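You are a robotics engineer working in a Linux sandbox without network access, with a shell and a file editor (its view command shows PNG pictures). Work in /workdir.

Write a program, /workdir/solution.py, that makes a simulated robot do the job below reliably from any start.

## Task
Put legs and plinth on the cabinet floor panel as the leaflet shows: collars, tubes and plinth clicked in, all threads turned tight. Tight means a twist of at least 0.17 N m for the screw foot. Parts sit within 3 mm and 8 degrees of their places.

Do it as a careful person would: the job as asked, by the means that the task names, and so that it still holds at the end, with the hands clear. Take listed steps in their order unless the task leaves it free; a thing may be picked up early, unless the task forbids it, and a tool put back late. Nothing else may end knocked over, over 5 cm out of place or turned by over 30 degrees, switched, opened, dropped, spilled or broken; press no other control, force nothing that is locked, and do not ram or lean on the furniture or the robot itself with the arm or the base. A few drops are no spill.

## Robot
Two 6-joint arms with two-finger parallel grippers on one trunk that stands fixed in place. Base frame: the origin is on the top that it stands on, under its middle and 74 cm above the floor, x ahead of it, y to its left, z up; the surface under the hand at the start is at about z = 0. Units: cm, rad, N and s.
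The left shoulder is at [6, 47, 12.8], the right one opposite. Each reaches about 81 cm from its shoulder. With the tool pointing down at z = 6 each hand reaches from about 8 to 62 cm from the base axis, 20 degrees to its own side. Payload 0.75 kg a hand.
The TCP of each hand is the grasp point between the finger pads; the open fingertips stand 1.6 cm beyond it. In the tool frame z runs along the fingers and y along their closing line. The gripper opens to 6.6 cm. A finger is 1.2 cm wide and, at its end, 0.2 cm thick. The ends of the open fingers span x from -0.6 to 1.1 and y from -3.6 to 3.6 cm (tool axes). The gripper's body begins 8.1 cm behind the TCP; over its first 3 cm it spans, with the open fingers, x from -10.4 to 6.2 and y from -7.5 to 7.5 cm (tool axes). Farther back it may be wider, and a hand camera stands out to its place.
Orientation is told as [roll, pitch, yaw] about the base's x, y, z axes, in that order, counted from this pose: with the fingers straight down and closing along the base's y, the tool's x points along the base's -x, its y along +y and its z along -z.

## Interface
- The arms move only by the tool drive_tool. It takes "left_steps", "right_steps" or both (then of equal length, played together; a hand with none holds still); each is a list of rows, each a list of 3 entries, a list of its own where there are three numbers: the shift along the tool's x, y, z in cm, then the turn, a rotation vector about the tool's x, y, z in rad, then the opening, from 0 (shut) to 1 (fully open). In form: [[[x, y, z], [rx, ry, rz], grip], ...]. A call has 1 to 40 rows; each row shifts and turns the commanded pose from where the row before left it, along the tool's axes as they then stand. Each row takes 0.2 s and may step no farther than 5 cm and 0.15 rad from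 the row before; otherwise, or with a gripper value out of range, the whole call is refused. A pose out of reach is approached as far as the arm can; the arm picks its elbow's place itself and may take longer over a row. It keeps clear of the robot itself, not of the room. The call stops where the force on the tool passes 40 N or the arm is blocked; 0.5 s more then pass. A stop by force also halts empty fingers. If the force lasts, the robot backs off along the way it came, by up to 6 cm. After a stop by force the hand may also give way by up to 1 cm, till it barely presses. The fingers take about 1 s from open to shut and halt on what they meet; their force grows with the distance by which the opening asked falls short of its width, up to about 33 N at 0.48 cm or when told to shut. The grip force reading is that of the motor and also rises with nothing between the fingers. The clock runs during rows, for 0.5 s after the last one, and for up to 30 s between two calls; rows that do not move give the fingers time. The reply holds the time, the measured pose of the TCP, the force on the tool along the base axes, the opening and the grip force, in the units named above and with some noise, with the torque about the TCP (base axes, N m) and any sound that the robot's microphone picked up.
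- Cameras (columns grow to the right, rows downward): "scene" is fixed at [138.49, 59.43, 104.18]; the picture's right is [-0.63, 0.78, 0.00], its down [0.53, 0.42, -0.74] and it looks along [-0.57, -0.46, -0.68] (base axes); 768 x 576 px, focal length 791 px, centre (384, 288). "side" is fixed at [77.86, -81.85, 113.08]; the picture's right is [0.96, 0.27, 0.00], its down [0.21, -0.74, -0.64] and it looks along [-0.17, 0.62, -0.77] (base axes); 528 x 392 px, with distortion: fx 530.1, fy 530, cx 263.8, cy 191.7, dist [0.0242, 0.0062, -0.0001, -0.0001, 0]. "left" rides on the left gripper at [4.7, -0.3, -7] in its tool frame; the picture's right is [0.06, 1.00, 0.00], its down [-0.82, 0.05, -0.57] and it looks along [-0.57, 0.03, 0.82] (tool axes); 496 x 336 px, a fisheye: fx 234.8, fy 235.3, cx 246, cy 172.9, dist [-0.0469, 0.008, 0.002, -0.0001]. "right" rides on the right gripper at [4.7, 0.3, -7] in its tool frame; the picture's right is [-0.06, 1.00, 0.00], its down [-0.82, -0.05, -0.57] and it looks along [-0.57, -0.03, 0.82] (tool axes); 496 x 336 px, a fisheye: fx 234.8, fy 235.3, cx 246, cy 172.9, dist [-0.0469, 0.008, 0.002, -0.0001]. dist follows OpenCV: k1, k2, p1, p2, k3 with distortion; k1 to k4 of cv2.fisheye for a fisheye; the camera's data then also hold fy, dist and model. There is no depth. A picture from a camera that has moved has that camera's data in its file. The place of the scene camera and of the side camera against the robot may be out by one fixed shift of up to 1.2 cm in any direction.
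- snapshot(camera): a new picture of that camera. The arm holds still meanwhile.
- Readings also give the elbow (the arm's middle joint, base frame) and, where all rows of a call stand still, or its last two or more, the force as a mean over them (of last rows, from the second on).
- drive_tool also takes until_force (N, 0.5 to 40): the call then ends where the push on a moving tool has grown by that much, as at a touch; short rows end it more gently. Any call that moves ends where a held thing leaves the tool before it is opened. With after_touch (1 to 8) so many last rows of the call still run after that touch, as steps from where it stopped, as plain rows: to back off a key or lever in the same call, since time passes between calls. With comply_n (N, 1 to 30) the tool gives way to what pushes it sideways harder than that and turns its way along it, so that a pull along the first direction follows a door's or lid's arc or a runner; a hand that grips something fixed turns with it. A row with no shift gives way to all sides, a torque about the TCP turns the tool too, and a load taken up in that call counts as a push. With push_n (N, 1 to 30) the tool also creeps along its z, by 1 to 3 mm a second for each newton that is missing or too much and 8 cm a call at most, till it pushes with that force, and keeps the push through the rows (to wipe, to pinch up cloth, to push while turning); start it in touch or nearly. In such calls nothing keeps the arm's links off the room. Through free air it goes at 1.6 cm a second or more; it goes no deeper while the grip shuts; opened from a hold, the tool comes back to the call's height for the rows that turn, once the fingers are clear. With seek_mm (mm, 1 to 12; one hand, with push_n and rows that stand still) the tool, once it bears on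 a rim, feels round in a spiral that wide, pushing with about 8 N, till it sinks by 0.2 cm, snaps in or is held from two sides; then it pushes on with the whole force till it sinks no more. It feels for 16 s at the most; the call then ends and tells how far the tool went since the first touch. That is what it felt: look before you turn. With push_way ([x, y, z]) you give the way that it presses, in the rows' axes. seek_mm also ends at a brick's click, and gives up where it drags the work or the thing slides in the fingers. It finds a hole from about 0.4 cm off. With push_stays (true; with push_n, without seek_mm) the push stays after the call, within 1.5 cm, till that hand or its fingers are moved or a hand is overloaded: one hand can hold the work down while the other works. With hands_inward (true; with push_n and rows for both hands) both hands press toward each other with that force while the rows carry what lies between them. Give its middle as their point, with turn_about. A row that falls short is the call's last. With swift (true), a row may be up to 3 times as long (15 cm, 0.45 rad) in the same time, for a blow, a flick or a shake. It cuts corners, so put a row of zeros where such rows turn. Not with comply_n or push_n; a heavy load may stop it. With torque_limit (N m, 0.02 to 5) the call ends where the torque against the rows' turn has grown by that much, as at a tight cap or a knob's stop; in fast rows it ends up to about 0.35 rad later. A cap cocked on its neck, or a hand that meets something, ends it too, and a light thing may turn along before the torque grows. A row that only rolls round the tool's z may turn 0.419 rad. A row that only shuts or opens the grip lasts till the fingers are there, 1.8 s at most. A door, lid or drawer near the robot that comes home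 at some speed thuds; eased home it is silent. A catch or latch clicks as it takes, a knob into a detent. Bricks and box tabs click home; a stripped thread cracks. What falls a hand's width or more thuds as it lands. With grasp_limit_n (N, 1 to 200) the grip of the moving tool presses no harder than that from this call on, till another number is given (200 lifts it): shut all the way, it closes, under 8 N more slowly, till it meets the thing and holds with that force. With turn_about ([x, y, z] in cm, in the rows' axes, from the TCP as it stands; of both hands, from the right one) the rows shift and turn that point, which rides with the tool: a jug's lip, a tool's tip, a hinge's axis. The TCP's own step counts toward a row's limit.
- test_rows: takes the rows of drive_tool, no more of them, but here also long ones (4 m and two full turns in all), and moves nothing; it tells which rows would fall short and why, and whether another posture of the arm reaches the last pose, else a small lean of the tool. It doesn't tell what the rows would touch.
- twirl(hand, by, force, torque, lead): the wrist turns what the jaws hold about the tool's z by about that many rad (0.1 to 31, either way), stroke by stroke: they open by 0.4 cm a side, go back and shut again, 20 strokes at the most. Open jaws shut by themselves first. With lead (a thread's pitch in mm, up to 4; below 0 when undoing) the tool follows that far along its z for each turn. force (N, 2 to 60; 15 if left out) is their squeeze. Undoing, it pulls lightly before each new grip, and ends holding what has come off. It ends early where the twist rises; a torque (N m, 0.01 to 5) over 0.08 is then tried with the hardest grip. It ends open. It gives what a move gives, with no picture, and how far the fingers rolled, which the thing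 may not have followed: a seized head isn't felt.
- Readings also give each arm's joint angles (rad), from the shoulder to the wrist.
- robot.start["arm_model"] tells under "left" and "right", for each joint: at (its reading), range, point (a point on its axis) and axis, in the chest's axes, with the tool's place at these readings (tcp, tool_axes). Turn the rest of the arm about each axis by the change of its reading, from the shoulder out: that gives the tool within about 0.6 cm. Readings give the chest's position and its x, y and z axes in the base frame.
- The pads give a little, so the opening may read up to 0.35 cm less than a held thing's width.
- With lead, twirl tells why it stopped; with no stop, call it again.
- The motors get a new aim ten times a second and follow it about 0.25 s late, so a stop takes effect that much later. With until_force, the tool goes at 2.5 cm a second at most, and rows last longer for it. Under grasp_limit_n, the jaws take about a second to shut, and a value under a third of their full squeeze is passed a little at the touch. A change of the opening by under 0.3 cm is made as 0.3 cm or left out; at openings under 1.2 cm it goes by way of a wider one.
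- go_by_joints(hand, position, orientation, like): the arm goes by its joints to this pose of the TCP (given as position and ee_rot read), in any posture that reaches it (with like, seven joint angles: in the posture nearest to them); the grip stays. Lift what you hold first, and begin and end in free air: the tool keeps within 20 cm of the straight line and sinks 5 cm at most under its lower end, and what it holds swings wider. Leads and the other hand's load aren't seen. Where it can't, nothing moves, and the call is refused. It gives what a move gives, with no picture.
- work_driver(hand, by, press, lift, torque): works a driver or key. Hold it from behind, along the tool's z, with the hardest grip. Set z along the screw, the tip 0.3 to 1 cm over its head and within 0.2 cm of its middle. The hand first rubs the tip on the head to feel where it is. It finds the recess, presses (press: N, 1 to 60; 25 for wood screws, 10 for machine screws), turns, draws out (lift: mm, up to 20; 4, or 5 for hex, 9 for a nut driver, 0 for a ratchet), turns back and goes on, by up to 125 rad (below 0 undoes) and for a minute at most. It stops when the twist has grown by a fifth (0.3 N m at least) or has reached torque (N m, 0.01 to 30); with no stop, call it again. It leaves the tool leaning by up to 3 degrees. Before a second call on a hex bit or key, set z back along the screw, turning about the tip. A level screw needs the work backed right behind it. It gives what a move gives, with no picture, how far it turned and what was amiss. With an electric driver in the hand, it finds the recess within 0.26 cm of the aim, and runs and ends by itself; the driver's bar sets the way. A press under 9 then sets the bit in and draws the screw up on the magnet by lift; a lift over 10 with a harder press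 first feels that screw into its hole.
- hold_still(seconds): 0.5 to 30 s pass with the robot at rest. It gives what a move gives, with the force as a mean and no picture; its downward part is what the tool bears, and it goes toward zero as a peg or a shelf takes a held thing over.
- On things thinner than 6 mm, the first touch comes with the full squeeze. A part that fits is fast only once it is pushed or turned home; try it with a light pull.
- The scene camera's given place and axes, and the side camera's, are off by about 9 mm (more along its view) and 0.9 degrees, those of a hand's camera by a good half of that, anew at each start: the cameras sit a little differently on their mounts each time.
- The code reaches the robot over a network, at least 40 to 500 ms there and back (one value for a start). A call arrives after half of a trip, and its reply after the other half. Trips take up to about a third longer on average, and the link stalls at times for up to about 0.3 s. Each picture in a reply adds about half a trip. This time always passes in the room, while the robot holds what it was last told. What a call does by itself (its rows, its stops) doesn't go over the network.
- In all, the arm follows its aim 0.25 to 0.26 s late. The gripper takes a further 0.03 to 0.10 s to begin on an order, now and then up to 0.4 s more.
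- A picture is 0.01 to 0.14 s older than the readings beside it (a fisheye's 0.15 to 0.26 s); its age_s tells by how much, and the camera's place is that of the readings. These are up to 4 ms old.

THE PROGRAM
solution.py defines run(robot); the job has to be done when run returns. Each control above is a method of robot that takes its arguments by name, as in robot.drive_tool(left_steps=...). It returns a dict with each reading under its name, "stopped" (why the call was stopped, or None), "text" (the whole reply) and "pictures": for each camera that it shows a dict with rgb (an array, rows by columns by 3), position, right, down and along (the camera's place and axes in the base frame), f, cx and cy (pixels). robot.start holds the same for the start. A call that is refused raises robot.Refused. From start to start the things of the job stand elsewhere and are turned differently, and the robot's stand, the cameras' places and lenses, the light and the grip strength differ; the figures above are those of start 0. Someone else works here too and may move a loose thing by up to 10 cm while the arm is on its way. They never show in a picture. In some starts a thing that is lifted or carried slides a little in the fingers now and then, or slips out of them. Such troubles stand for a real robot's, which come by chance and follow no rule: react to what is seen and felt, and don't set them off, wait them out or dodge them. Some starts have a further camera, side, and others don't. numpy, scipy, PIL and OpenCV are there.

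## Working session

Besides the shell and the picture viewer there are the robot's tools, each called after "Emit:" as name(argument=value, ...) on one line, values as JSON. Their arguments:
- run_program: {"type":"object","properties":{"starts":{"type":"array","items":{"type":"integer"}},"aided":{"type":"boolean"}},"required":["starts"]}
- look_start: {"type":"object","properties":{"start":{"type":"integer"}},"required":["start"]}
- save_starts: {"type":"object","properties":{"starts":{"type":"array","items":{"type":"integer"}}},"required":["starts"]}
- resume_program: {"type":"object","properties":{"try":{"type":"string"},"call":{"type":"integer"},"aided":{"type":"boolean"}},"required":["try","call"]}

Start 0 reads:
t: 0.0
left_position: [35.07, 5.22, 22.2]
left_ee_rot: [0.014, 0.007, -0.002]
left_ft_force: [-0.8, 2.2, -1.5]
left_moment: [-0.07, 0.0, -0.02]
left_width: 6.6
left_gripper_force: 0.1
left_joint angles: [0.963, 0.628, 0.0, 0.653, 0.0, 1.876, 0.96]
left_elbow: [18.8, 28.6, 33.62]
right_position: [27.88, -21.87, 30.63]
right_ee_rot: [-0.009, 0.005, 0.0]
right_ft_force: [-0.3, 0.4, -0.4]
right_moment: [0.03, -0.01, 0.01]
right_width: 6.6
right_gripper_force: 0.0
right_joint angles: [0.855, -0.049, 0.0, 1.367, 0.0, 1.834, 0.853]
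right_elbow: [8.9, -43.61, 43.11]
chest position: [-0.01, 0.0, 12.8]
chest axes: [[1.0, -0.0004, 0.0], [0.0004, 1.0, 0.0], [0.0, 0.0, 1.0]]
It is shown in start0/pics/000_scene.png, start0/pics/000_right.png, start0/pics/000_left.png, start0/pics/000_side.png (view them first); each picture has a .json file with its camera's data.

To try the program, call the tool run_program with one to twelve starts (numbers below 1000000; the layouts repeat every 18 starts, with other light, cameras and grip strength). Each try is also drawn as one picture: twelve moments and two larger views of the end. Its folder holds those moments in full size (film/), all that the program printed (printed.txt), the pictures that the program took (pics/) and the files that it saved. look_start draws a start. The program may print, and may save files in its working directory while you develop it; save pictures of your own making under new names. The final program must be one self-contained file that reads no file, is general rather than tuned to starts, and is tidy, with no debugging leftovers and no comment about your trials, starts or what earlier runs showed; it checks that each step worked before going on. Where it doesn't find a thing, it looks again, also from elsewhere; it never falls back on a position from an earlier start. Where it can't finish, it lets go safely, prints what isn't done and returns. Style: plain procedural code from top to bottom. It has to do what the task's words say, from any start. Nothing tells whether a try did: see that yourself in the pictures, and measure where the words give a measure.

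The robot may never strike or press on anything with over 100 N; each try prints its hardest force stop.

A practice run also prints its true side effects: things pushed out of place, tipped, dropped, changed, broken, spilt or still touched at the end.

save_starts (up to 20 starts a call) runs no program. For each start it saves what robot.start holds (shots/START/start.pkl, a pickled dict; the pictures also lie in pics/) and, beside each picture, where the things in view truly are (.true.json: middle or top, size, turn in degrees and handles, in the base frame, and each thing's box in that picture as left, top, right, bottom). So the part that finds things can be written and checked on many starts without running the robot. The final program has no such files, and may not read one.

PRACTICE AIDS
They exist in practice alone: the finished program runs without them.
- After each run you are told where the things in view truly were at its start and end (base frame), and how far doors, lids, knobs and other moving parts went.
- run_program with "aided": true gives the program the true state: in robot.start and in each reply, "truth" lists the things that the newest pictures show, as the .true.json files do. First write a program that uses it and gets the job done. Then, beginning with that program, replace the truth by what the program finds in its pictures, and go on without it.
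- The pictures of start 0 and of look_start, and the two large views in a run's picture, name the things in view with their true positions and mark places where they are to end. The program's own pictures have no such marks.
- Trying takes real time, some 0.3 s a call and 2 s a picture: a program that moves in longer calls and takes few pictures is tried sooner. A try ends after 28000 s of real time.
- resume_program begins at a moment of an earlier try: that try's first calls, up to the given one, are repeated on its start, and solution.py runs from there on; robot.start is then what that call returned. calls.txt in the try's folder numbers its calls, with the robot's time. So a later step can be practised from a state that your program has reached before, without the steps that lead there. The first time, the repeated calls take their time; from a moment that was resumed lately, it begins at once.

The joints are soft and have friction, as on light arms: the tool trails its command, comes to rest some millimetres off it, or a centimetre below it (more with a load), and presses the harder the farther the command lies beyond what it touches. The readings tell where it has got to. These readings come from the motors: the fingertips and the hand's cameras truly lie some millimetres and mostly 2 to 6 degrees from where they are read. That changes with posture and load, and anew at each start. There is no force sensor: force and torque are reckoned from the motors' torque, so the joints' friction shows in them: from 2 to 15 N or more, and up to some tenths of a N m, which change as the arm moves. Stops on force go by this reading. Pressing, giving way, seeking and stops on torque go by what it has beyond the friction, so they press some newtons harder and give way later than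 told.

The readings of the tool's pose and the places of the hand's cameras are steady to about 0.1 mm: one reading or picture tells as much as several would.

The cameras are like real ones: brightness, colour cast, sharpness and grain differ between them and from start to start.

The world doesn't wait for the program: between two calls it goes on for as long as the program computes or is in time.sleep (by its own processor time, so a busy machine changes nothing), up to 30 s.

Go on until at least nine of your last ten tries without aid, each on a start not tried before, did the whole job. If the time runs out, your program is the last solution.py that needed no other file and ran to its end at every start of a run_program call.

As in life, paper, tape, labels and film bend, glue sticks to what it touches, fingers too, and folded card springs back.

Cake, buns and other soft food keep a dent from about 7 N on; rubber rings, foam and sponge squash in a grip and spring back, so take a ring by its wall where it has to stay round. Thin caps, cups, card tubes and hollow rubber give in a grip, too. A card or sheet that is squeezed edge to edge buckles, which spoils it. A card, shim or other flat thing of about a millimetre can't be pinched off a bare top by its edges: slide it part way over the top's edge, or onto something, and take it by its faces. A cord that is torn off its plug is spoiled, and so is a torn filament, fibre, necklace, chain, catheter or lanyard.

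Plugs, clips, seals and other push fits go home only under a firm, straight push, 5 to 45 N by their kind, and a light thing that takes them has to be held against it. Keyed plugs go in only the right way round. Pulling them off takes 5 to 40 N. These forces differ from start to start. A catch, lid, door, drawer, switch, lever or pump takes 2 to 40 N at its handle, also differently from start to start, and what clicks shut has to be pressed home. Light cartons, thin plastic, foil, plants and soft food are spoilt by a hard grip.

```bash
cd /workdir; ls -laR . | head -60; nproc; free -g; python3 -c "import sys, cv2, numpy, scipy; print(sys.version, cv2.__version__, numpy.__version__, scipy.__version__)"
```

```text
.:
total 16
drwxr-xr-x  4 agent agent 4096 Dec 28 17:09 .
drwxr-xr-x 22 root  root  4096 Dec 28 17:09 ..
drwxr-xr-x  2 agent agent 4096 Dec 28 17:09 pics
drwxr-xr-x  3 agent agent 4096 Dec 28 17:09 start0

./pics:
total 8
drwxr-xr-x 2 agent agent 4096 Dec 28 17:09 .
drwxr-xr-x 4 agent agent 4096 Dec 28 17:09 ..

./start0:
total 12
drwxr-xr-x 3 agent agent 4096 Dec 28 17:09 .
drwxr-xr-x 4 agent agent 4096 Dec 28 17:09 ..
drwxr-xr-x 2 agent agent 4096 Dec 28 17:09 pics

./start0/pics:
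total 1504
drwxr-xr-x 2 agent agent   4096 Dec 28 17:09 .
drwxr-xr-x 3 agent agent   4096 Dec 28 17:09 ..
-rw-r--r-- 1 agent agent    267 Jan  1  1970 000_left.json
-rw-r--r-- 1 agent agent 251812 Jan  1  1970 000_left.png
-rw-r--r-- 1 agent agent    273 Jan  1  1970 000_right.json
-rw-r--r-- 1 agent agent 224994 Jan  1  1970 000_right.png
-rw-r--r-- 1 agent agent    197 Jan  1  1970 000_scene.json
-rw-r--r-- 1 agent agent 704562 Jan  1  1970 000_scene.png
-rw-r--r-- 1 agent agent    270 Jan  1  1970 000_side.json
-rw-r--r-- 1 agent agent 325606 Jan  1  1970 000_side.png
2
               total        used        free      shared  buff/cache   available
Mem:               3           0           3           0           0           3
Swap:              0           0           0
3.13.15 (main, Aug  5 2026, 12:25:43) [GCC 15.3.0] 4.12.0 2.3.5 1.16.1
```

View /workdir/start0/pics/000_scene.png

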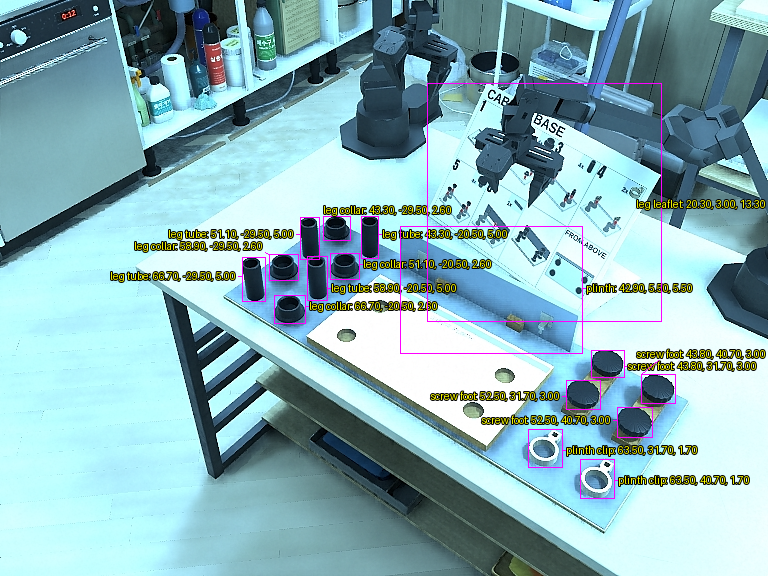

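View /workdir/start0/pics/000_right.png

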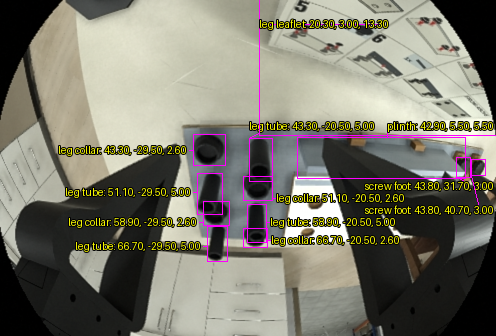

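View /workdir/start0/pics/000_left.png

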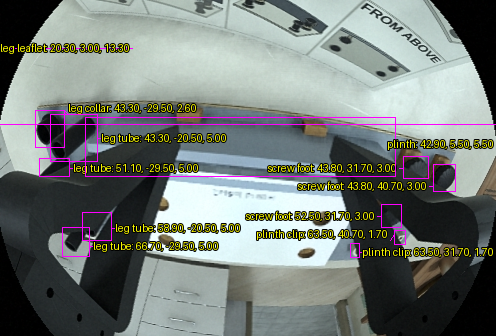

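View /workdir/start0/pics/000_side.png

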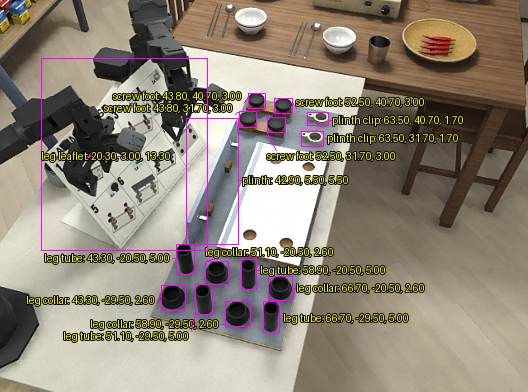

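Emit:
save_starts(starts=[0,1,2,3,4,5,6,7,8,9,10,11,12,13,14,15,16,17])

```text
shots/0: start.pkl, pics/000_scene.true.json, pics/000_right.true.json, pics/000_left.true.json, pics/000_side.true.json
shots/1: start.pkl, pics/000_scene.true.json, pics/000_right.true.json, pics/000_left.true.json, pics/000_side.true.json
shots/2: start.pkl, pics/000_scene.true.json, pics/000_right.true.json, pics/000_left.true.json, pics/000_side.true.json
shots/3: start.pkl, pics/000_scene.true.json, pics/000_right.true.json, pics/000_left.true.json, pics/000_side.true.json
shots/4: start.pkl, pics/000_scene.true.json, pics/000_right.true.json, pics/000_left.true.json, pics/000_side.true.json
shots/5: start.pkl, pics/000_scene.true.json, pics/000_right.true.json, pics/000_left.true.json, pics/000_side.true.json
shots/6: start.pkl, pics/000_scene.true.json, pics/000_right.true.json, pics/000_left.true.json, pics/000_side.true.json
shots/7: start.pkl, pics/000_scene.true.json, pics/000_right.true.json, pics/000_left.true.json, pics/000_side.true.json
shots/8: start.pkl, pics/000_scene.true.json, pics/000_right.true.json, pics/000_left.true.json, pics/000_side.true.json
shots/9: start.pkl, pics/000_scene.true.json, pics/000_right.true.json, pics/000_left.true.json, pics/000_side.true.json
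shots/10: start.pkl, pics/000_scene.true.json, pics/000_right.true.json, pics/000_left.true.json, pics/000_side.true.json
shots/11: start.pkl, pics/000_scene.true.json, pics/000_right.true.json, pics/000_left.true.json, pics/000_side.true.json
shots/12: start.pkl, pics/000_scene.true.json, pics/000_right.true.json, pics/000_left.true.json, pics/000_side.true.json
shots/13: start.pkl, pics/000_scene.true.json, pics/000_right.true.json, pics/000_left.true.json, pics/000_side.true.json
shots/14: start.pkl, pics/000_scene.true.json, pics/000_right.true.json, pics/000_left.true.json, pics/000_side.true.json
shots/15: start.pkl, pics/000_scene.true.json, pics/000_right.true.json, pics/000_left.true.json, pics/000_side.true.json
shots/16: start.pkl, pics/000_scene.true.json, pics/000_right.true.json, pics/000_left.true.json, pics/000_side.true.json
shots/17: start.pkl, pics/000_scene.true.json, pics/000_right.true.json, pics/000_left.true.json, pics/000_side.true.json
```

```bash
cd /workdir; cat start0/pics/*.json; ls -R shots | head -40; cat shots/0/pics/*scene.true.json
```

```text
{"position": [30.44, 4.95, 29.16], "right": [-0.0576, 0.9983, 0.0134], "down": [0.821, 0.0397, 0.5695], "along": [0.568, 0.0437, -0.8218], "f": 234.8, "cx": 246.0, "cy": 172.9, "fy": 235.3, "dist": [-0.0469, 0.008, 0.002, -0.0001], "model": "fisheye", "age_s": 0.164}{"position": [23.16, -21.59, 37.55], "right": [0.0591, 0.9982, -0.0085], "down": [0.8197, -0.0437, 0.5711], "along": [0.5697, -0.0408, -0.8208], "f": 234.8, "cx": 246.0, "cy": 172.9, "fy": 235.3, "dist": [-0.0469, 0.008, 0.002, -0.0001], "model": "fisheye", "age_s": 0.198}{"position": [138.49, 59.43, 104.18], "right": [-0.6279, 0.7783, 0.0], "down": [0.5263, 0.4246, -0.7367], "along": [-0.5734, -0.4626, -0.6762], "f": 791.3, "cx": 384.0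, "cy": 288.0, "age_s": 0.078}{"position": [77.86, -81.85, 113.08], "right": [0.9631, 0.269, 0.0], "down": [0.2067, -0.74, -0.64], "along": [-0.1722, 0.6164, -0.7683], "f": 530.1, "cx": 263.8, "cy": 191.7, "fy": 530.0, "dist": [0.0242, 0.0062, -0.0001, -0.0001, 0], "model": "radial", "age_s": 0.059}shots:
0
1
10
11
12
13
14
15
16
17
2
3
4
5
6
7
8
9

shots/0:
pics
start.pkl

shots/0/pics:
000_left.json
000_left.png
000_left.true.json
000_right.json
000_right.png
000_right.true.json
000_scene.json
000_scene.png
000_scene.true.json
000_side.json
000_side.png
000_side.true.json

shots/1:
pics
{"time_s": 0.0, "things": [{"name": "plinth clip", "centre": [63.5, 31.7, 1.7], "size": [4.5, 6.5, 1.6], "yaw": 90.0, "tilt": 0, "foot_top_z": [0.9, 2.5], "box": [528, 429, 562, 467]}, {"name": "plinth clip", "centre": [63.5, 40.7, 1.7], "size": [4.5, 6.5, 1.6], "yaw": 90.0, "tilt": 0, "foot_top_z": [0.9, 2.5], "box": [580, 459, 614, 498]}, {"name": "leg collar", "centre": [66.7, -20.5, 2.6], "size": [5.6, 5.6, 3.4], "yaw": 90.0, "tilt": 0, "foot_top_z": [0.9, 4.3], "box": [274, 295, 305, 323]}, {"name": "leg tube", "centre": [66.7, -29.5, 5.0], "size": [3.4, 3.4, 8.2], "yaw": 90.0, "tilt": 0, "foot_top_z": [0.9, 9.1], "box": [242, 257, 265, 301]}, {"name": "screw foot", "centre": [52.5, 31.7, 3.0], "size": [5.2, 5.2, 4.1], "yaw": 90.0, "tilt": 0, "foot_top_z": [0.9, 5.0], "box": [566, 380, 600, 409]}, {"name": "leg collar", "centre": [58.9, -29.5, 2.6], "size": [5.6, 5.6, 3.4], "yaw": 90.0, "tilt": 0, "foot_top_z": [0.9, 4.3], "box": [269, 254, 298, 280]}, {"name": "leg tube", "centre": [58.9, -20.5, 5.0], "size": [3.4, 3.4, 8.2], "yaw": 90.0, "tilt": 0, "foot_top_z": [0.9, 9.1], "box": [307, 256, 327, 300]}, {"name": "screw foot", "centre": [43.8, 31.7, 3.0], "size": [5.2, 5.2, 4.1],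 "yaw": 90.0, "tilt": 0, "foot_top_z": [0.9, 5.0], "box": [591, 350, 624, 377]}, {"name": "leg collar", "centre": [51.1, -20.5, 2.6], "size": [5.6, 5.6, 3.4], "yaw": 90.0, "tilt": 0, "foot_top_z": [0.9, 4.3], "box": [330, 253, 359, 279]}, {"name": "leg tube", "centre": [51.1, -29.5, 5.0], "size": [3.4, 3.4, 8.2], "yaw": 90.0, "tilt": 0, "foot_top_z": [0.9, 9.1], "box": [300, 217, 319, 259]}, {"name": "screw foot", "centre": [52.5, 40.7, 3.0], "size": [5.2, 5.2, 4.1], "yaw": 90.0, "tilt": 0, "foot_top_z": [0.9, 5.0], "box": [617, 407, 652, 437]}, {"name": "leg collar", "centre": [43.3, -29.5, 2.6], "size": [5.6, 5.6, 3.4], "yaw": 90.0, "tilt": 0, "foot_top_z": [0.9, 4.3], "box": [323, 216, 350, 240]}, {"name": "leg tube", "centre": [43.3, -20.5, 5.0], "size": [3.4, 3.4, 8.2], "yaw": 90.0, "tilt": 0, "foot_top_z": [0.9, 9.1], "box": [361, 216, 378, 258]}, {"name": "screw foot", "centre": [43.8, 40.7, 3.0], "size": [5.2, 5.2, 4.1], "yaw": 90.0, "tilt": 0, "foot_top_z": [0.9, 5.0], "box": [641, 374, 675, 403]}, {"name": "plinth", "centre": [42.9, 5.5, 5.5], "size": [38.0, 3.2, 9.2], "yaw": 90.0, "tilt": 0, "foot_top_z": [0.9, 10.1], "box": [400, 226, 582, 353]}, {"name": "leg leaflet", "centre": [20.3, 3.0, 13.3], "size": [42.0, 19.3, 26.5], "yaw": 78.0, "tilt": 0, "foot_top_z": [0.0, 26.5], "box": [427, 83, 661, 321]}]}
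```

```bash
cd /workdir; python3 -c "
import pickle, numpy as np
s=pickle.load(open('shots/0/start.pkl','rb'))
for k,v in s.items():
    if k=='pictures':
        for c,p in v.items():
            print(c,{kk:(vv if kk!='rgb' else vv.shape) for kk,vv in p.items()})
    else: print(k,':',v)
"
python3 -c "
import json
for i in range(18):
    d=json.load(open(f'/workdir/shots/{i}/pics/000_scene.true.json'))
    print('---',i)
    for t in sorted(d['things'],key=lambda t:t['name']): print(t['name'],t['centre'],t['size'],t['yaw'],t['tilt'],t['foot_top_z'], {k:v for k,v in t.items() if k not in ('name','centre','size','yaw','tilt','foot_top_z','box')} or '')
" | head -130
```

```text
stopped : None
text : t: 0.0
left_position: [35.07, 5.22, 22.2]
left_ee_rot: [0.014, 0.007, -0.002]
left_ft_force: [-0.8, 2.2, -1.5]
left_moment: [-0.07, 0.0, -0.02]
left_width: 6.6
left_gripper_force: 0.1
left_joint angles: [0.963, 0.628, 0.0, 0.653, 0.0, 1.876, 0.96]
left_elbow: [18.8, 28.6, 33.62]
right_position: [27.88, -21.87, 30.63]
right_ee_rot: [-0.009, 0.005, 0.0]
right_ft_force: [-0.3, 0.4, -0.4]
right_moment: [0.03, -0.01, 0.01]
right_width: 6.6
right_gripper_force: 0.0
right_joint angles: [0.855, -0.049, 0.0, 1.367, 0.0, 1.834, 0.853]
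right_elbow: [8.9, -43.61, 43.11]
chest position: [-0.01, 0.0, 12.8]
chest axes: [[1.0, -0.0004, 0.0], [0.0004, 1.0, 0.0], [0.0, 0.0, 1.0]]
t : 0.0
left_position : [35.07, 5.22, 22.2]
left_ee_rot : [0.014, 0.007, -0.002]
left_ft_force : [-0.8, 2.2, -1.5]
left_moment : [-0.07, 0.0, -0.02]
left_width : 6.6
left_gripper_force : 0.1
left_joint angles : [0.963, 0.628, 0.0, 0.653, 0.0, 1.876, 0.96]
left_elbow : [18.8, 28.6, 33.62]
right_position : [27.88, -21.87, 30.63]
right_ee_rot : [-0.009, 0.005, 0.0]
right_ft_force : [-0.3, 0.4, -0.4]
right_moment : [0.03, -0.01, 0.01]
right_width : 6.6
right_gripper_force : 0.0
right_joint angles : [0.855, -0.049, 0.0, 1.367, 0.0, 1.834, 0.853]
right_elbow : [8.9, -43.61, 43.11]
chest position : [-0.01, 0.0, 12.8]
chest axes : [[1.0, -0.0004, 0.0], [0.0004, 1.0, 0.0], [0.0, 0.0, 1.0]]
scene {'position': array([138.49,  59.43, 104.18]), 'right': array([-0.6279,  0.7783,  0.    ]), 'down': array([ 0.5263,  0.4246, -0.7367]), 'along': array([-0.5734, -0.4626, -0.6762]), 'f': 791.3, 'cx': 384.0, 'cy': 288.0, 'age_s': 0.078, 'rgb': (576, 768, 3)}
right {'position': array([ 23.16, -21.59,  37.55]), 'right': array([ 0.0591,  0.9982, -0.0085]), 'down': array([ 0.8197, -0.0437,  0.5711]), 'along': array([ 0.5697, -0.0408, -0.8208]), 'f': 234.8, 'cx': 246.0, 'cy': 172.9, 'fy': 235.3, 'dist': array([-0.0469,  0.008 ,  0.002 , -0.0001]), 'model': 'fisheye', 'age_s': 0.198, 'rgb': (336, 496, 3)}
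left {'position': array([30.44,  4.95, 29.16]), 'right': array([-0.0576,  0.9983,  0.0134]), 'down': array([0.821 , 0.0397, 0.5695]), 'along': array([ 0.568 ,  0.0437, -0.8218]), 'f': 234.8, 'cx': 246.0, 'cy': 172.9, 'fy': 235.3, 'dist': array([-0.0469,  0.008 ,  0.002 , -0.0001]), 'model': 'fisheye', 'age_s': 0.164, 'rgb': (336, 496, 3)}
side {'position': array([ 77.86, -81.85, 113.08]), 'right': array([0.9631, 0.269 , 0.    ]), 'down': array([ 0.2067, -0.74  , -0.64  ]), 'along': array([-0.1722,  0.6164, -0.7683]), 'f': 530.1, 'cx': 263.8, 'cy': 191.7, 'fy': 530.0, 'dist': array([ 0.0242,  0.0062, -0.0001, -0.0001,  0.    ]), 'model': 'radial', 'age_s': 0.059, 'rgb': (392, 528, 3)}
arm_model : {'left': {'at': [0.9629, 0.62797, 0.0, 0.65293, -0.0007, 1.87658, 0.95993], 'range': [[-3.05433, 3.05433], [-1.81514, 1.22173], [0.0, 0.0], [0.03491, 3.10669], [-3.05433, 3.05433], [-1.8326, 2.19911], [-3.05433, 3.05433]], 'point': [[6.0, 47.0, -4.8], [6.0, 47.0, 0.0], [6.0, 47.0, 0.0], [18.82, 28.58, 20.78], [29.76, 12.84, 26.5], [35.24, 4.98, 29.36], [35.15, 5.12, 18.88]], 'axis': [[0.0, 0.0, -1.0], [0.8209, 0.5711, 0.0], [0.0, 0.0, 0.0], [0.8209, 0.5711, 0.0], [-0.5473, 0.7866, -0.2858], [0.8208, 0.5713, 0.0007], [0.0085, -0.0135, 0.9999]], 'slides': [False, False, False, False, False, False, False], 'tcp': [35.07, 5.25, 9.38], 'tool_axes': [[-1.0, 0.002, 0.0078], [0.0021, 0.9999, 0.0135], [-0.0077, 0.0135, -0.9999]]}, 'right': {'at': [0.85451, -0.04869, 0.0, 1.36589, -0.0007, 1.83469, 0.85259], 'range': [[-3.05433, 3.05433], [-1.81514, 1.22173], [0.0, 0.0], [0.03491, 3.10669], [-3.05433, 3.05433], [-1.8326, 2.19911], [-3.05433, 3.05433]], 'point': [[6.0, -47.0, -4.8], [6.0, -47.0, 0.0], [6.0, -47.0, 0.0], [8.95, -43.61, 30.26], [21.66, -29.01, 35.27], [28.01, -21.71, 37.78],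 [27.95, -21.79, 27.31]], 'axis': [[0.0, 0.0, 1.0], [-0.7543, 0.6566, 0.0], [0.0, 0.0, 0.0], [-0.7543, 0.6566, 0.0], [0.6356, 0.7302, 0.2508], [-0.7542, 0.6567, -0.0006], [-0.0063, -0.0082, -0.9999]], 'slides': [False, False, False, False, False, False, False], 'tcp': [27.9, -21.87, 17.81], 'tool_axes': [[-1.0, -0.0009, 0.0055], [-0.001, 1.0, -0.0082], [-0.0055, -0.0082, -1.0]]}}
--- 0
leg collar [66.7, -20.5, 2.6] [5.6, 5.6, 3.4] 90.0 0 [0.9, 4.3] 
leg collar [58.9, -29.5, 2.6] [5.6, 5.6, 3.4] 90.0 0 [0.9, 4.3] 
leg collar [51.1, -20.5, 2.6] [5.6, 5.6, 3.4] 90.0 0 [0.9, 4.3] 
leg collar [43.3, -29.5, 2.6] [5.6, 5.6, 3.4] 90.0 0 [0.9, 4.3] 
leg leaflet [20.3, 3.0, 13.3] [42.0, 19.3, 26.5] 78.0 0 [0.0, 26.5] 
leg tube [66.7, -29.5, 5.0] [3.4, 3.4, 8.2] 90.0 0 [0.9, 9.1] 
leg tube [58.9, -20.5, 5.0] [3.4, 3.4, 8.2] 90.0 0 [0.9, 9.1] 
leg tube [51.1, -29.5, 5.0] [3.4, 3.4, 8.2] 90.0 0 [0.9, 9.1] 
leg tube [43.3, -20.5, 5.0] [3.4, 3.4, 8.2] 90.0 0 [0.9, 9.1] 
plinth [42.9, 5.5, 5.5] [38.0, 3.2, 9.2] 90.0 0 [0.9, 10.1] 
plinth clip [63.5, 31.7, 1.7] [4.5, 6.5, 1.6] 90.0 0 [0.9, 2.5] 
plinth clip [63.5, 40.7, 1.7] [4.5, 6.5, 1.6] 90.0 0 [0.9, 2.5] 
screw foot [52.5, 31.7, 3.0] [5.2, 5.2, 4.1] 90.0 0 [0.9, 5.0] 
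screw foot [43.8, 31.7, 3.0] [5.2, 5.2, 4.1] 90.0 0 [0.9, 5.0] 
screw foot [52.5, 40.7, 3.0] [5.2, 5.2, 4.1] 90.0 0 [0.9, 5.0] 
screw foot [43.8, 40.7, 3.0] [5.2, 5.2, 4.1] 90.0 0 [0.9, 5.0] 
--- 1
leg collar [66.7, -20.5, 2.6] [5.6, 5.6, 3.4] 90.0 0 [0.9, 4.3] 
leg collar [58.9, -29.5, 2.6] [5.6, 5.6, 3.4] 90.0 0 [0.9, 4.3] 
leg collar [51.1, -20.5, 2.6] [5.6, 5.6, 3.4] 90.0 0 [0.9, 4.3] 
leg collar [43.3, -29.5, 2.6] [5.6, 5.6, 3.4] 90.0 0 [0.9, 4.3] 
leg leaflet [22.1, 3.2, 13.3] [42.0, 19.3, 26.5] 86.0 0 [0.0, 26.5] 
leg tube [66.7, -29.5, 5.0] [3.4, 3.4, 8.2] 90.0 0 [0.9, 9.1] 
leg tube [58.9, -20.5, 5.0] [3.4, 3.4, 8.2] 90.0 0 [0.9, 9.1] 
leg tube [51.1, -29.5, 5.0] [3.4, 3.4, 8.2] 90.0 0 [0.9, 9.1] 
leg tube [43.3, -20.5, 5.0] [3.4, 3.4, 8.2] 90.0 0 [0.9, 9.1] 
plinth [42.9, 5.5, 5.5] [38.0, 3.2, 9.2] 90.0 0 [0.9, 10.1] 
plinth clip [63.5, 31.7, 1.7] [4.5, 6.5, 1.6] 90.0 0 [0.9, 2.5] 
plinth clip [63.5, 40.7, 1.7] [4.5, 6.5, 1.6] 90.0 0 [0.9, 2.5] 
screw foot [52.5, 31.7, 3.0] [5.2, 5.2, 4.1] 90.0 0 [0.9, 5.0] 
screw foot [43.8, 31.7, 3.0] [5.2, 5.2, 4.1] 90.0 0 [0.9, 5.0] 
screw foot [52.5, 40.7, 3.0] [5.2, 5.2, 4.1] 90.0 0 [0.9, 5.0] 
screw foot [43.8, 40.7, 3.0] [5.2, 5.2, 4.1] 90.0 0 [0.9, 5.0] 
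--- 2
leg collar [66.7, -20.5, 2.6] [5.6, 5.6, 3.4] 90.0 0 [0.9, 4.3] 
leg collar [58.9, -29.5, 2.6] [5.6, 5.6, 3.4] 90.0 0 [0.9, 4.3] 
leg collar [51.1, -20.5, 2.6] [5.6, 5.6, 3.4] 90.0 0 [0.9, 4.3] 
leg collar [43.3, -29.5, 2.6] [5.6, 5.6, 3.4] 90.0 0 [0.9, 4.3] 
leg leaflet [17.2, 2.1, 13.3] [42.0, 19.3, 26.5] 88.0 0 [0.0, 26.5] 
leg tube [66.7, -29.5, 5.0] [3.4, 3.4, 8.2] 90.0 0 [0.9, 9.1] 
leg tube [58.9, -20.5, 5.0] [3.4, 3.4, 8.2] 90.0 0 [0.9, 9.1] 
leg tube [51.1, -29.5, 5.0] [3.4, 3.4, 8.2] 90.0 0 [0.9, 9.1] 
leg tube [43.3, -20.5, 5.0] [3.4, 3.4, 8.2] 90.0 0 [0.9, 9.1] 
plinth [42.9, 5.5, 5.5] [38.0, 3.2, 9.2] 90.0 0 [0.9, 10.1] 
plinth clip [63.5, 31.7, 1.7] [4.5, 6.5, 1.6] 90.0 0 [0.9, 2.5] 
plinth clip [63.5, 40.7, 1.7] [4.5, 6.5, 1.6] 90.0 0 [0.9, 2.5] 
screw foot [52.5, 31.7, 3.0] [5.2, 5.2, 4.1] 90.0 0 [0.9, 5.0] 
screw foot [43.8, 31.7, 3.0] [5.2, 5.2, 4.1] 90.0 0 [0.9, 5.0] 
screw foot [52.5, 40.7, 3.0] [5.2, 5.2, 4.1] 90.0 0 [0.9, 5.0] 
screw foot [43.8, 40.7, 3.0] [5.2, 5.2, 4.1] 90.0 0 [0.9, 5.0] 
--- 3
leg collar [66.7, -20.5, 2.6] [5.6, 5.6, 3.4] 90.0 0 [0.9, 4.3] 
leg collar [58.9, -29.5, 2.6] [5.6, 5.6, 3.4] 90.0 0 [0.9, 4.3] 
leg collar [51.1, -20.5, 2.6] [5.6, 5.6, 3.4] 90.0 0 [0.9, 4.3] 
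leg collar [43.3, -29.5, 2.6] [5.6, 5.6, 3.4] 90.0 0 [0.9, 4.3] 
leg leaflet [20.8, 3.4, 13.3] [42.0, 19.3, 26.5] 79.0 0 [0.0, 26.5] 
leg tube [66.7, -29.5, 5.0] [3.4, 3.4, 8.2] 90.0 0 [0.9, 9.1] 
leg tube [58.9, -20.5, 5.0] [3.4, 3.4, 8.2] 90.0 0 [0.9, 9.1] 
leg tube [51.1, -29.5, 5.0] [3.4, 3.4, 8.2] 90.0 0 [0.9, 9.1] 
leg tube [43.3, -20.5, 5.0] [3.4, 3.4, 8.2] 90.0 0 [0.9, 9.1] 
plinth [42.9, 5.5, 5.5] [38.0, 3.2, 9.2] 90.0 0 [0.9, 10.1] 
plinth clip [63.5, 31.7, 1.7] [4.5, 6.5, 1.6] 90.0 0 [0.9, 2.5] 
plinth clip [63.5, 40.7, 1.7] [4.5, 6.5, 1.6] 90.0 0 [0.9, 2.5] 
screw foot [52.5, 31.7, 3.0] [5.2, 5.2, 4.1] 90.0 0 [0.9, 5.0] 
screw foot [43.8, 31.7, 3.0] [5.2, 5.2, 4.1] 90.0 0 [0.9, 5.0] 
screw foot [52.5, 40.7, 3.0] [5.2, 5.2, 4.1] 90.0 0 [0.9, 5.0] 
screw foot [43.8, 40.7, 3.0] [5.2, 5.2, 4.1] 90.0 0 [0.9, 5.0] 
--- 4
leg collar [66.7, -20.5, 2.6] [5.6, 5.6, 3.4] 90.0 0 [0.9, 4.3] 
leg collar [58.9, -29.5, 2.6] [5.6, 5.6, 3.4] 90.0 0 [0.9, 4.3] 
leg collar [51.1, -20.5, 2.6] [5.6, 5.6, 3.4] 90.0 0 [0.9, 4.3] 
leg collar [43.3, -29.5, 2.6] [5.6, 5.6, 3.4] 90.0 0 [0.9, 4.3] 
leg leaflet [18.5, 4.0, 13.3] [42.0, 19.3, 26.5] 98.0 0 [0.0, 26.5] 
leg tube [66.7, -29.5, 5.0] [3.4, 3.4, 8.2] 90.0 0 [0.9, 9.1] 
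leg tube [58.9, -20.5, 5.0] [3.4, 3.4, 8.2] 90.0 0 [0.9, 9.1] 
leg tube [51.1, -29.5, 5.0] [3.4, 3.4, 8.2] 90.0 0 [0.9, 9.1] 
leg tube [43.3, -20.5, 5.0] [3.4, 3.4, 8.2] 90.0 0 [0.9, 9.1] 
plinth [42.9, 5.5, 5.5] [38.0, 3.2, 9.2] 90.0 0 [0.9, 10.1] 
plinth clip [63.5, 31.7, 1.7] [4.5, 6.5, 1.6] 90.0 0 [0.9, 2.5] 
plinth clip [63.5, 40.7, 1.7] [4.5, 6.5, 1.6] 90.0 0 [0.9, 2.5] 
screw foot [52.5, 31.7, 3.0] [5.2, 5.2, 4.1] 90.0 0 [0.9, 5.0] 
screw foot [43.8, 31.7, 3.0] [5.2, 5.2, 4.1] 90.0 0 [0.9, 5.0] 
screw foot [52.5, 40.7, 3.0] [5.2, 5.2, 4.1] 90.0 0 [0.9, 5.0] 
screw foot [43.8, 40.7, 3.0] [5.2, 5.2, 4.1] 90.0 0 [0.9, 5.0] 
--- 5
leg collar [66.7, -20.5, 2.6] [5.6, 5.6, 3.4] 90.0 0 [0.9, 4.3] 
leg collar [58.9, -29.5, 2.6] [5.6, 5.6, 3.4] 90.0 0 [0.9, 4.3] 
leg collar [51.1, -20.5, 2.6] [5.6, 5.6, 3.4] 90.0 0 [0.9, 4.3] 
leg collar [43.3, -29.5, 2.6] [5.6, 5.6, 3.4] 90.0 0 [0.9, 4.3] 
leg leaflet [17.6, 2.4, 13.3] [42.0, 19.3, 26.5] 88.0 0 [0.0, 26.5] 
leg tube [66.7, -29.5, 5.0] [3.4, 3.4, 8.2] 90.0 0 [0.9, 9.1] 
leg tube [58.9, -20.5, 5.0] [3.4, 3.4, 8.2] 90.0 0 [0.9, 9.1] 
leg tube [51.1, -29.5, 5.0] [3.4, 3.4, 8.2] 90.0 0 [0.9, 9.1] 
leg tube [43.3, -20.5, 5.0] [3.4, 3.4, 8.2] 90.0 0 [0.9, 9.1] 
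plinth [42.9, 5.5, 5.5] [38.0, 3.2, 9.2] 90.0 0 [0.9, 10.1] 
plinth clip [63.5, 31.7, 1.7] [4.5, 6.5, 1.6] 90.0 0 [0.9, 2.5] 
plinth clip [63.5, 40.7, 1.7] [4.5, 6.5, 1.6] 90.0 0 [0.9, 2.5] 
screw foot [52.5, 31.7, 3.0] [5.2, 5.2, 4.1] 90.0 0 [0.9, 5.0] 
screw foot [43.8, 31.7, 3.0] [5.2, 5.2, 4.1] 90.0 0 [0.9, 5.0] 
screw foot [52.5, 40.7, 3.0] [5.2, 5.2, 4.1] 90.0 0 [0.9, 5.0] 
screw foot [43.8, 40.7, 3.0] [5.2, 5.2, 4.1] 90.0 0 [0.9, 5.0] 
--- 6
leg collar [66.7, -20.5, 2.6] [5.6, 5.6, 3.4] 90.0 0 [0.9, 4.3] 
leg collar [58.9, -29.5, 2.6] [5.6, 5.6, 3.4] 90.0 0 [0.9, 4.3] 
leg collar [51.1, -20.5, 2.6] [5.6, 5.6, 3.4] 90.0 0 [0.9, 4.3] 
leg collar [43.3, -29.5, 2.6] [5.6, 5.6, 3.4] 90.0 0 [0.9, 4.3] 
leg leaflet [17.9, 5.1, 13.3] [42.0, 19.3, 26.5] 88.0 0 [0.0, 26.5] 
leg tube [66.7, -29.5, 5.0] [3.4, 3.4, 8.2] 90.0 0 [0.9, 9.1] 
leg tube [58.9, -20.5, 5.0] [3.4, 3.4, 8.2] 90.0 0 [0.9, 9.1] 
leg tube [51.1, -29.5, 5.0] [3.4, 3.4, 8.2] 90.0 0 [0.9, 9.1] 
leg tube [43.3, -20.5, 5.0] [3.4, 3.4, 8.2] 90.0 0 [0.9, 9.1] 
plinth [42.9, 5.5, 5.5] [38.0, 3.2, 9.2] 90.0 0 [0.9, 10.1] 
plinth clip [63.5, 31.7, 1.7] [4.5, 6.5, 1.6] 90.0 0 [0.9, 2.5] 
plinth clip [63.5, 40.7, 1.7] [4.5, 6.5, 1.6] 90.0 0 [0.9, 2.5] 
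screw foot [52.5, 31.7, 3.0] [5.2, 5.2, 4.1] 90.0 0 [0.9, 5.0] 
screw foot [43.8, 31.7, 3.0] [5.2, 5.2, 4.1] 90.0 0 [0.9, 5.0] 
screw foot [52.5, 40.7, 3.0] [5.2, 5.2, 4.1] 90.0 0 [0.9, 5.0] 
screw foot [43.8, 40.7, 3.0] [5.2, 5.2, 4.1] 90.0 0 [0.9, 5.0] 
--- 7
leg collar [66.7, -20.5, 2.6] [5.6, 5.6, 3.4] 90.0 0 [0.9, 4.3] 
leg collar [58.9, -29.5, 2.6] [5.6, 5.6, 3.4] 90.0 0 [0.9, 4.3] 
leg collar [51.1, -20.5, 2.6] [5.6, 5.6, 3.4] 90.0 0 [0.9, 4.3] 
leg collar [43.3, -29.5, 2.6] [5.6, 5.6, 3.4] 90.0 0 [0.9, 4.3] 
leg leaflet [20.1, 9.1, 13.3] [42.0, 19.3, 26.5] 94.0 0 [0.0, 26.5] 
leg tube [66.7, -29.5, 5.0] [3.4, 3.4, 8.2] 90.0 0 [0.9, 9.1] 
leg tube [58.9, -20.5, 5.0] [3.4, 3.4, 8.2] 90.0 0 [0.9, 9.1] 
leg tube [51.1, -29.5, 5.0] [3.4, 3.4, 8.2] 90.0 0 [0.9, 9.1] 
leg tube [43.3, -20.5, 5.0] [3.4, 3.4, 8.2] 90.0 0 [0.9, 9.1] 
plinth [42.9, 5.5, 5.5] [38.0, 3.2, 9.2] 90.0 0 [0.9, 10.1] Traceback (most recent call last):
  File "<string>", line 6, in <module>
    for t in sorted(d['things'],key=lambda t:t['name']): print(t['name'],t['centre'],t['size'],t['yaw'],t['tilt'],t['foot_top_z'], {k:v for k,v in t.items() if k not in ('name','centre','size','yaw','tilt','foot_top_z','box')} or '')
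                                                         ~~~~~^^^^^^^^^^^^^^^^^^^^^^^^^^^^^^^^^^^^^^^^^^^^^^^^^^^^^^^^^^^^^^^^^^^^^^^^^^^^^^^^^^^^^^^^^^^^^^^^^^^^^^^^^^^^^^^^^^^^^^^^^^^^^^^^^^^^^^^^^^^^^^^^^^^^^^^^^^^^^^^^^^^^^^^^^^^
BrokenPipeError: [Errno 32] Broken pipe
```

View /workdir/shots/0/pics/000_scene.png

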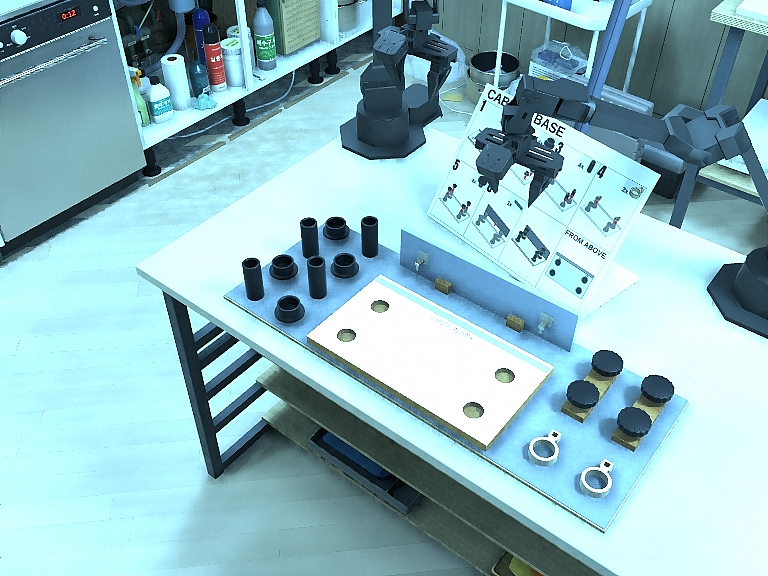

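```bash
cd /workdir; python3 -c "
import json,pickle
for i in range(18):
    d=json.load(open(f'/workdir/shots/{i}/pics/000_scene.true.json'))
    s=pickle.load(open(f'shots/{i}/start.pkl','rb'))
    T=d['things']
    print(i,len(T),[ (t['name'][-6:],t['centre'],t['yaw']) for t in T if t['name'] in('plinth','leg leaflet')], sorted(t['centre'][:2] for t in T if t['name']=='leg collar')[0], s['left_position'], s['right_position'], s['chest position'],list(s['pictures']), s['pictures']['scene']['position'], s['pictures']['scene']['f'])
"
python3 -c "
from PIL import Image
ims=[Image.open(f'/workdir/shots/{i}/pics/000_scene.png').resize((512,384)) for i in range(18)]
for k in range(2):
    M=Image.new('RGB',(1536,1152))
    for j in range(9): M.paste(ims[k*9+j],((j%3)*512,(j//3)*384))
    M.save(f'/tmp/m{k}.png')
"
```

```text
0 16 [('plinth', [42.9, 5.5, 5.5], 90.0), ('eaflet', [20.3, 3.0, 13.3], 78.0)] [43.3, -29.5] [35.07, 5.22, 22.2] [27.88, -21.87, 30.63] [-0.01, 0.0, 12.8] ['scene', 'right', 'left', 'side'] [138.49  59.43 104.18] 791.3
1 16 [('plinth', [42.9, 5.5, 5.5], 90.0), ('eaflet', [22.1, 3.2, 13.3], 86.0)] [43.3, -29.5] [35.0, 5.75, 22.27] [27.85, -76.28, 25.01] [-0.02, -0.0, 12.8] ['scene', 'right', 'left', 'side'] [105.28 -92.61  84.48] 562.3
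2 16 [('plinth', [42.9, 5.5, 5.5], 90.0), ('eaflet', [17.2, 2.1, 13.3], 88.0)] [43.3, -29.5] [34.38, 8.63, 22.26] [29.32, -20.0, 29.78] [-0.0, -0.01, 12.8] ['scene', 'right', 'left', 'side'] [ 91.65 -52.74  82.25] 651.0
3 16 [('plinth', [42.9, 5.5, 5.5], 90.0), ('eaflet', [20.8, 3.4, 13.3], 79.0)] [43.3, -29.5] [33.94, 10.14, 22.33] [27.84, -21.86, 30.36] [-0.01, -0.02, 12.8] ['scene', 'right', 'left', 'side'] [88.85 66.1  82.86] 592.7
4 16 [('plinth', [42.9, 5.5, 5.5], 90.0), ('eaflet', [18.5, 4.0, 13.3], 98.0)] [43.3, -29.5] [33.69, 11.04, 24.44] [29.55, -19.53, 26.98] [0.0, 0.0, 12.81] ['scene', 'right', 'left', 'side'] [84.74 51.79 90.11] 550.7
5 16 [('plinth', [42.9, 5.5, 5.5], 90.0), ('eaflet', [17.6, 2.4, 13.3], 88.0)] [43.3, -29.5] [34.03, 9.86, 22.26] [29.76, -19.28, 27.73] [0.0, -0.0, 12.79] ['scene', 'right', 'left', 'side'] [ 88.72 -40.81  92.34] 589.0
6 16 [('plinth', [42.9, 5.5, 5.5], 90.0), ('eaflet', [17.9, 5.1, 13.3], 88.0)] [43.3, -29.5] [35.05, 5.36, 22.18] [39.97, -29.02, 22.36] [0.02, 0.01, 12.79] ['scene', 'right', 'left', 'side'] [74.65 78.2  72.14] 605.5
7 16 [('plinth', [42.9, 5.5, 5.5], 90.0), ('eaflet', [20.1, 9.1, 13.3], 94.0)] [43.3, -29.5] [34.64, 7.53, 22.28] [36.34, -20.74, 22.45] [0.0, -0.01, 12.79] ['scene', 'right', 'left', 'side'] [ 98.4  -52.06  75.12] 718.5
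8 16 [('plinth', [42.9, 5.5, 5.5], 90.0), ('eaflet', [21.0, 6.8, 13.3], 97.0)] [43.3, -29.5] [34.18, 9.26, 22.23] [27.98, -21.62, 29.26] [0.01, 0.01, 12.8] ['scene', 'right', 'left', 'side'] [112.52  81.59 100.38] 791.3
9 16 [('plinth', [42.9, 5.5, 5.5], 90.0), ('eaflet', [18.9, 2.9, 13.3], 94.0)] [43.3, -29.5] [34.42, 8.33, 22.27] [27.74, -76.2, 21.16] [0.0, 0.01, 12.8] ['scene', 'right', 'left', 'side'] [116.99 -71.95  95.35] 537.5
10 15 [('plinth', [42.9, 5.5, 5.5], 90.0)] [43.3, -29.5] [36.75, 66.49, 21.1] [27.75, -76.17, 21.28] [0.02, -0.01, 12.81] ['scene', 'right', 'left', 'side'] [ 99.43 -66.7  115.22] 791.3
11 16 [('plinth', [42.9, 5.5, 5.5], 90.0), ('eaflet', [21.6, 5.6, 13.3], 92.0)] [43.3, -29.5] [33.61, 11.11, 22.33] [40.08, -29.29, 22.44] [-0.02, 0.01, 12.82] ['scene', 'right', 'left', 'side'] [86.93 56.8  87.08] 561.1
12 16 [('plinth', [42.9, 5.5, 5.5], 90.0), ('eaflet', [22.9, 2.3, 13.3], 89.0)] [43.3, -29.5] [34.83, 6.68, 22.26] [30.23, -18.46, 26.3] [0.01, -0.0, 12.81] ['scene', 'right', 'left', 'side'] [ 78.6  -63.79  74.2 ] 688.5
13 16 [('plinth', [42.9, 5.5, 5.5], 90.0), ('eaflet', [16.3, 4.0, 13.3], 91.0)] [43.3, -29.5] [34.23, 9.26, 22.32] [27.84, -76.28, 25.39] [0.01, -0.02, 12.8] ['scene', 'right', 'left', 'side'] [ 87.8  -99.69  84.92] 597.7
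14 16 [('plinth', [42.9, 5.5, 5.5], 90.0), ('eaflet', [20.9, 8.6, 13.3], 88.0)] [43.3, -29.5] [35.1, 5.33, 22.25] [41.97, -31.48, 22.45] [-0.0, -0.02, 12.82] ['scene', 'right', 'left', 'side'] [ 78.86 -54.21  84.6 ] 654.6
15 16 [('plinth', [42.9, 5.5, 5.5], 90.0), ('eaflet', [20.5, 8.5, 13.3], 82.0)] [43.3, -29.5] [34.3, 9.0, 22.27] [36.1, -21.11, 22.42] [0.02, -0.0, 12.81] ['scene', 'right', 'left', 'side'] [ 95.1  -49.11  85.67] 622.0
16 16 [('plinth', [42.9, 5.5, 5.5], 90.0), ('eaflet', [19.7, 2.4, 13.3], 95.0)] [43.3, -29.5] [28.42, 5.89, 27.08] [30.66, -17.83, 27.65] [0.01, 0.01, 12.81] ['scene', 'right', 'left', 'side'] [101.69 102.21  84.47] 791.3
17 16 [('plinth', [42.9, 5.5, 5.5], 90.0), ('eaflet', [19.8, 4.0, 13.3], 96.0)] [43.3, -29.5] [34.01, 9.96, 22.26] [27.78, -76.23, 24.94] [-0.0, 0.0, 12.8] ['scene', 'right', 'left', 'side'] [ 85.73  46.26 106.64] 474.0
```

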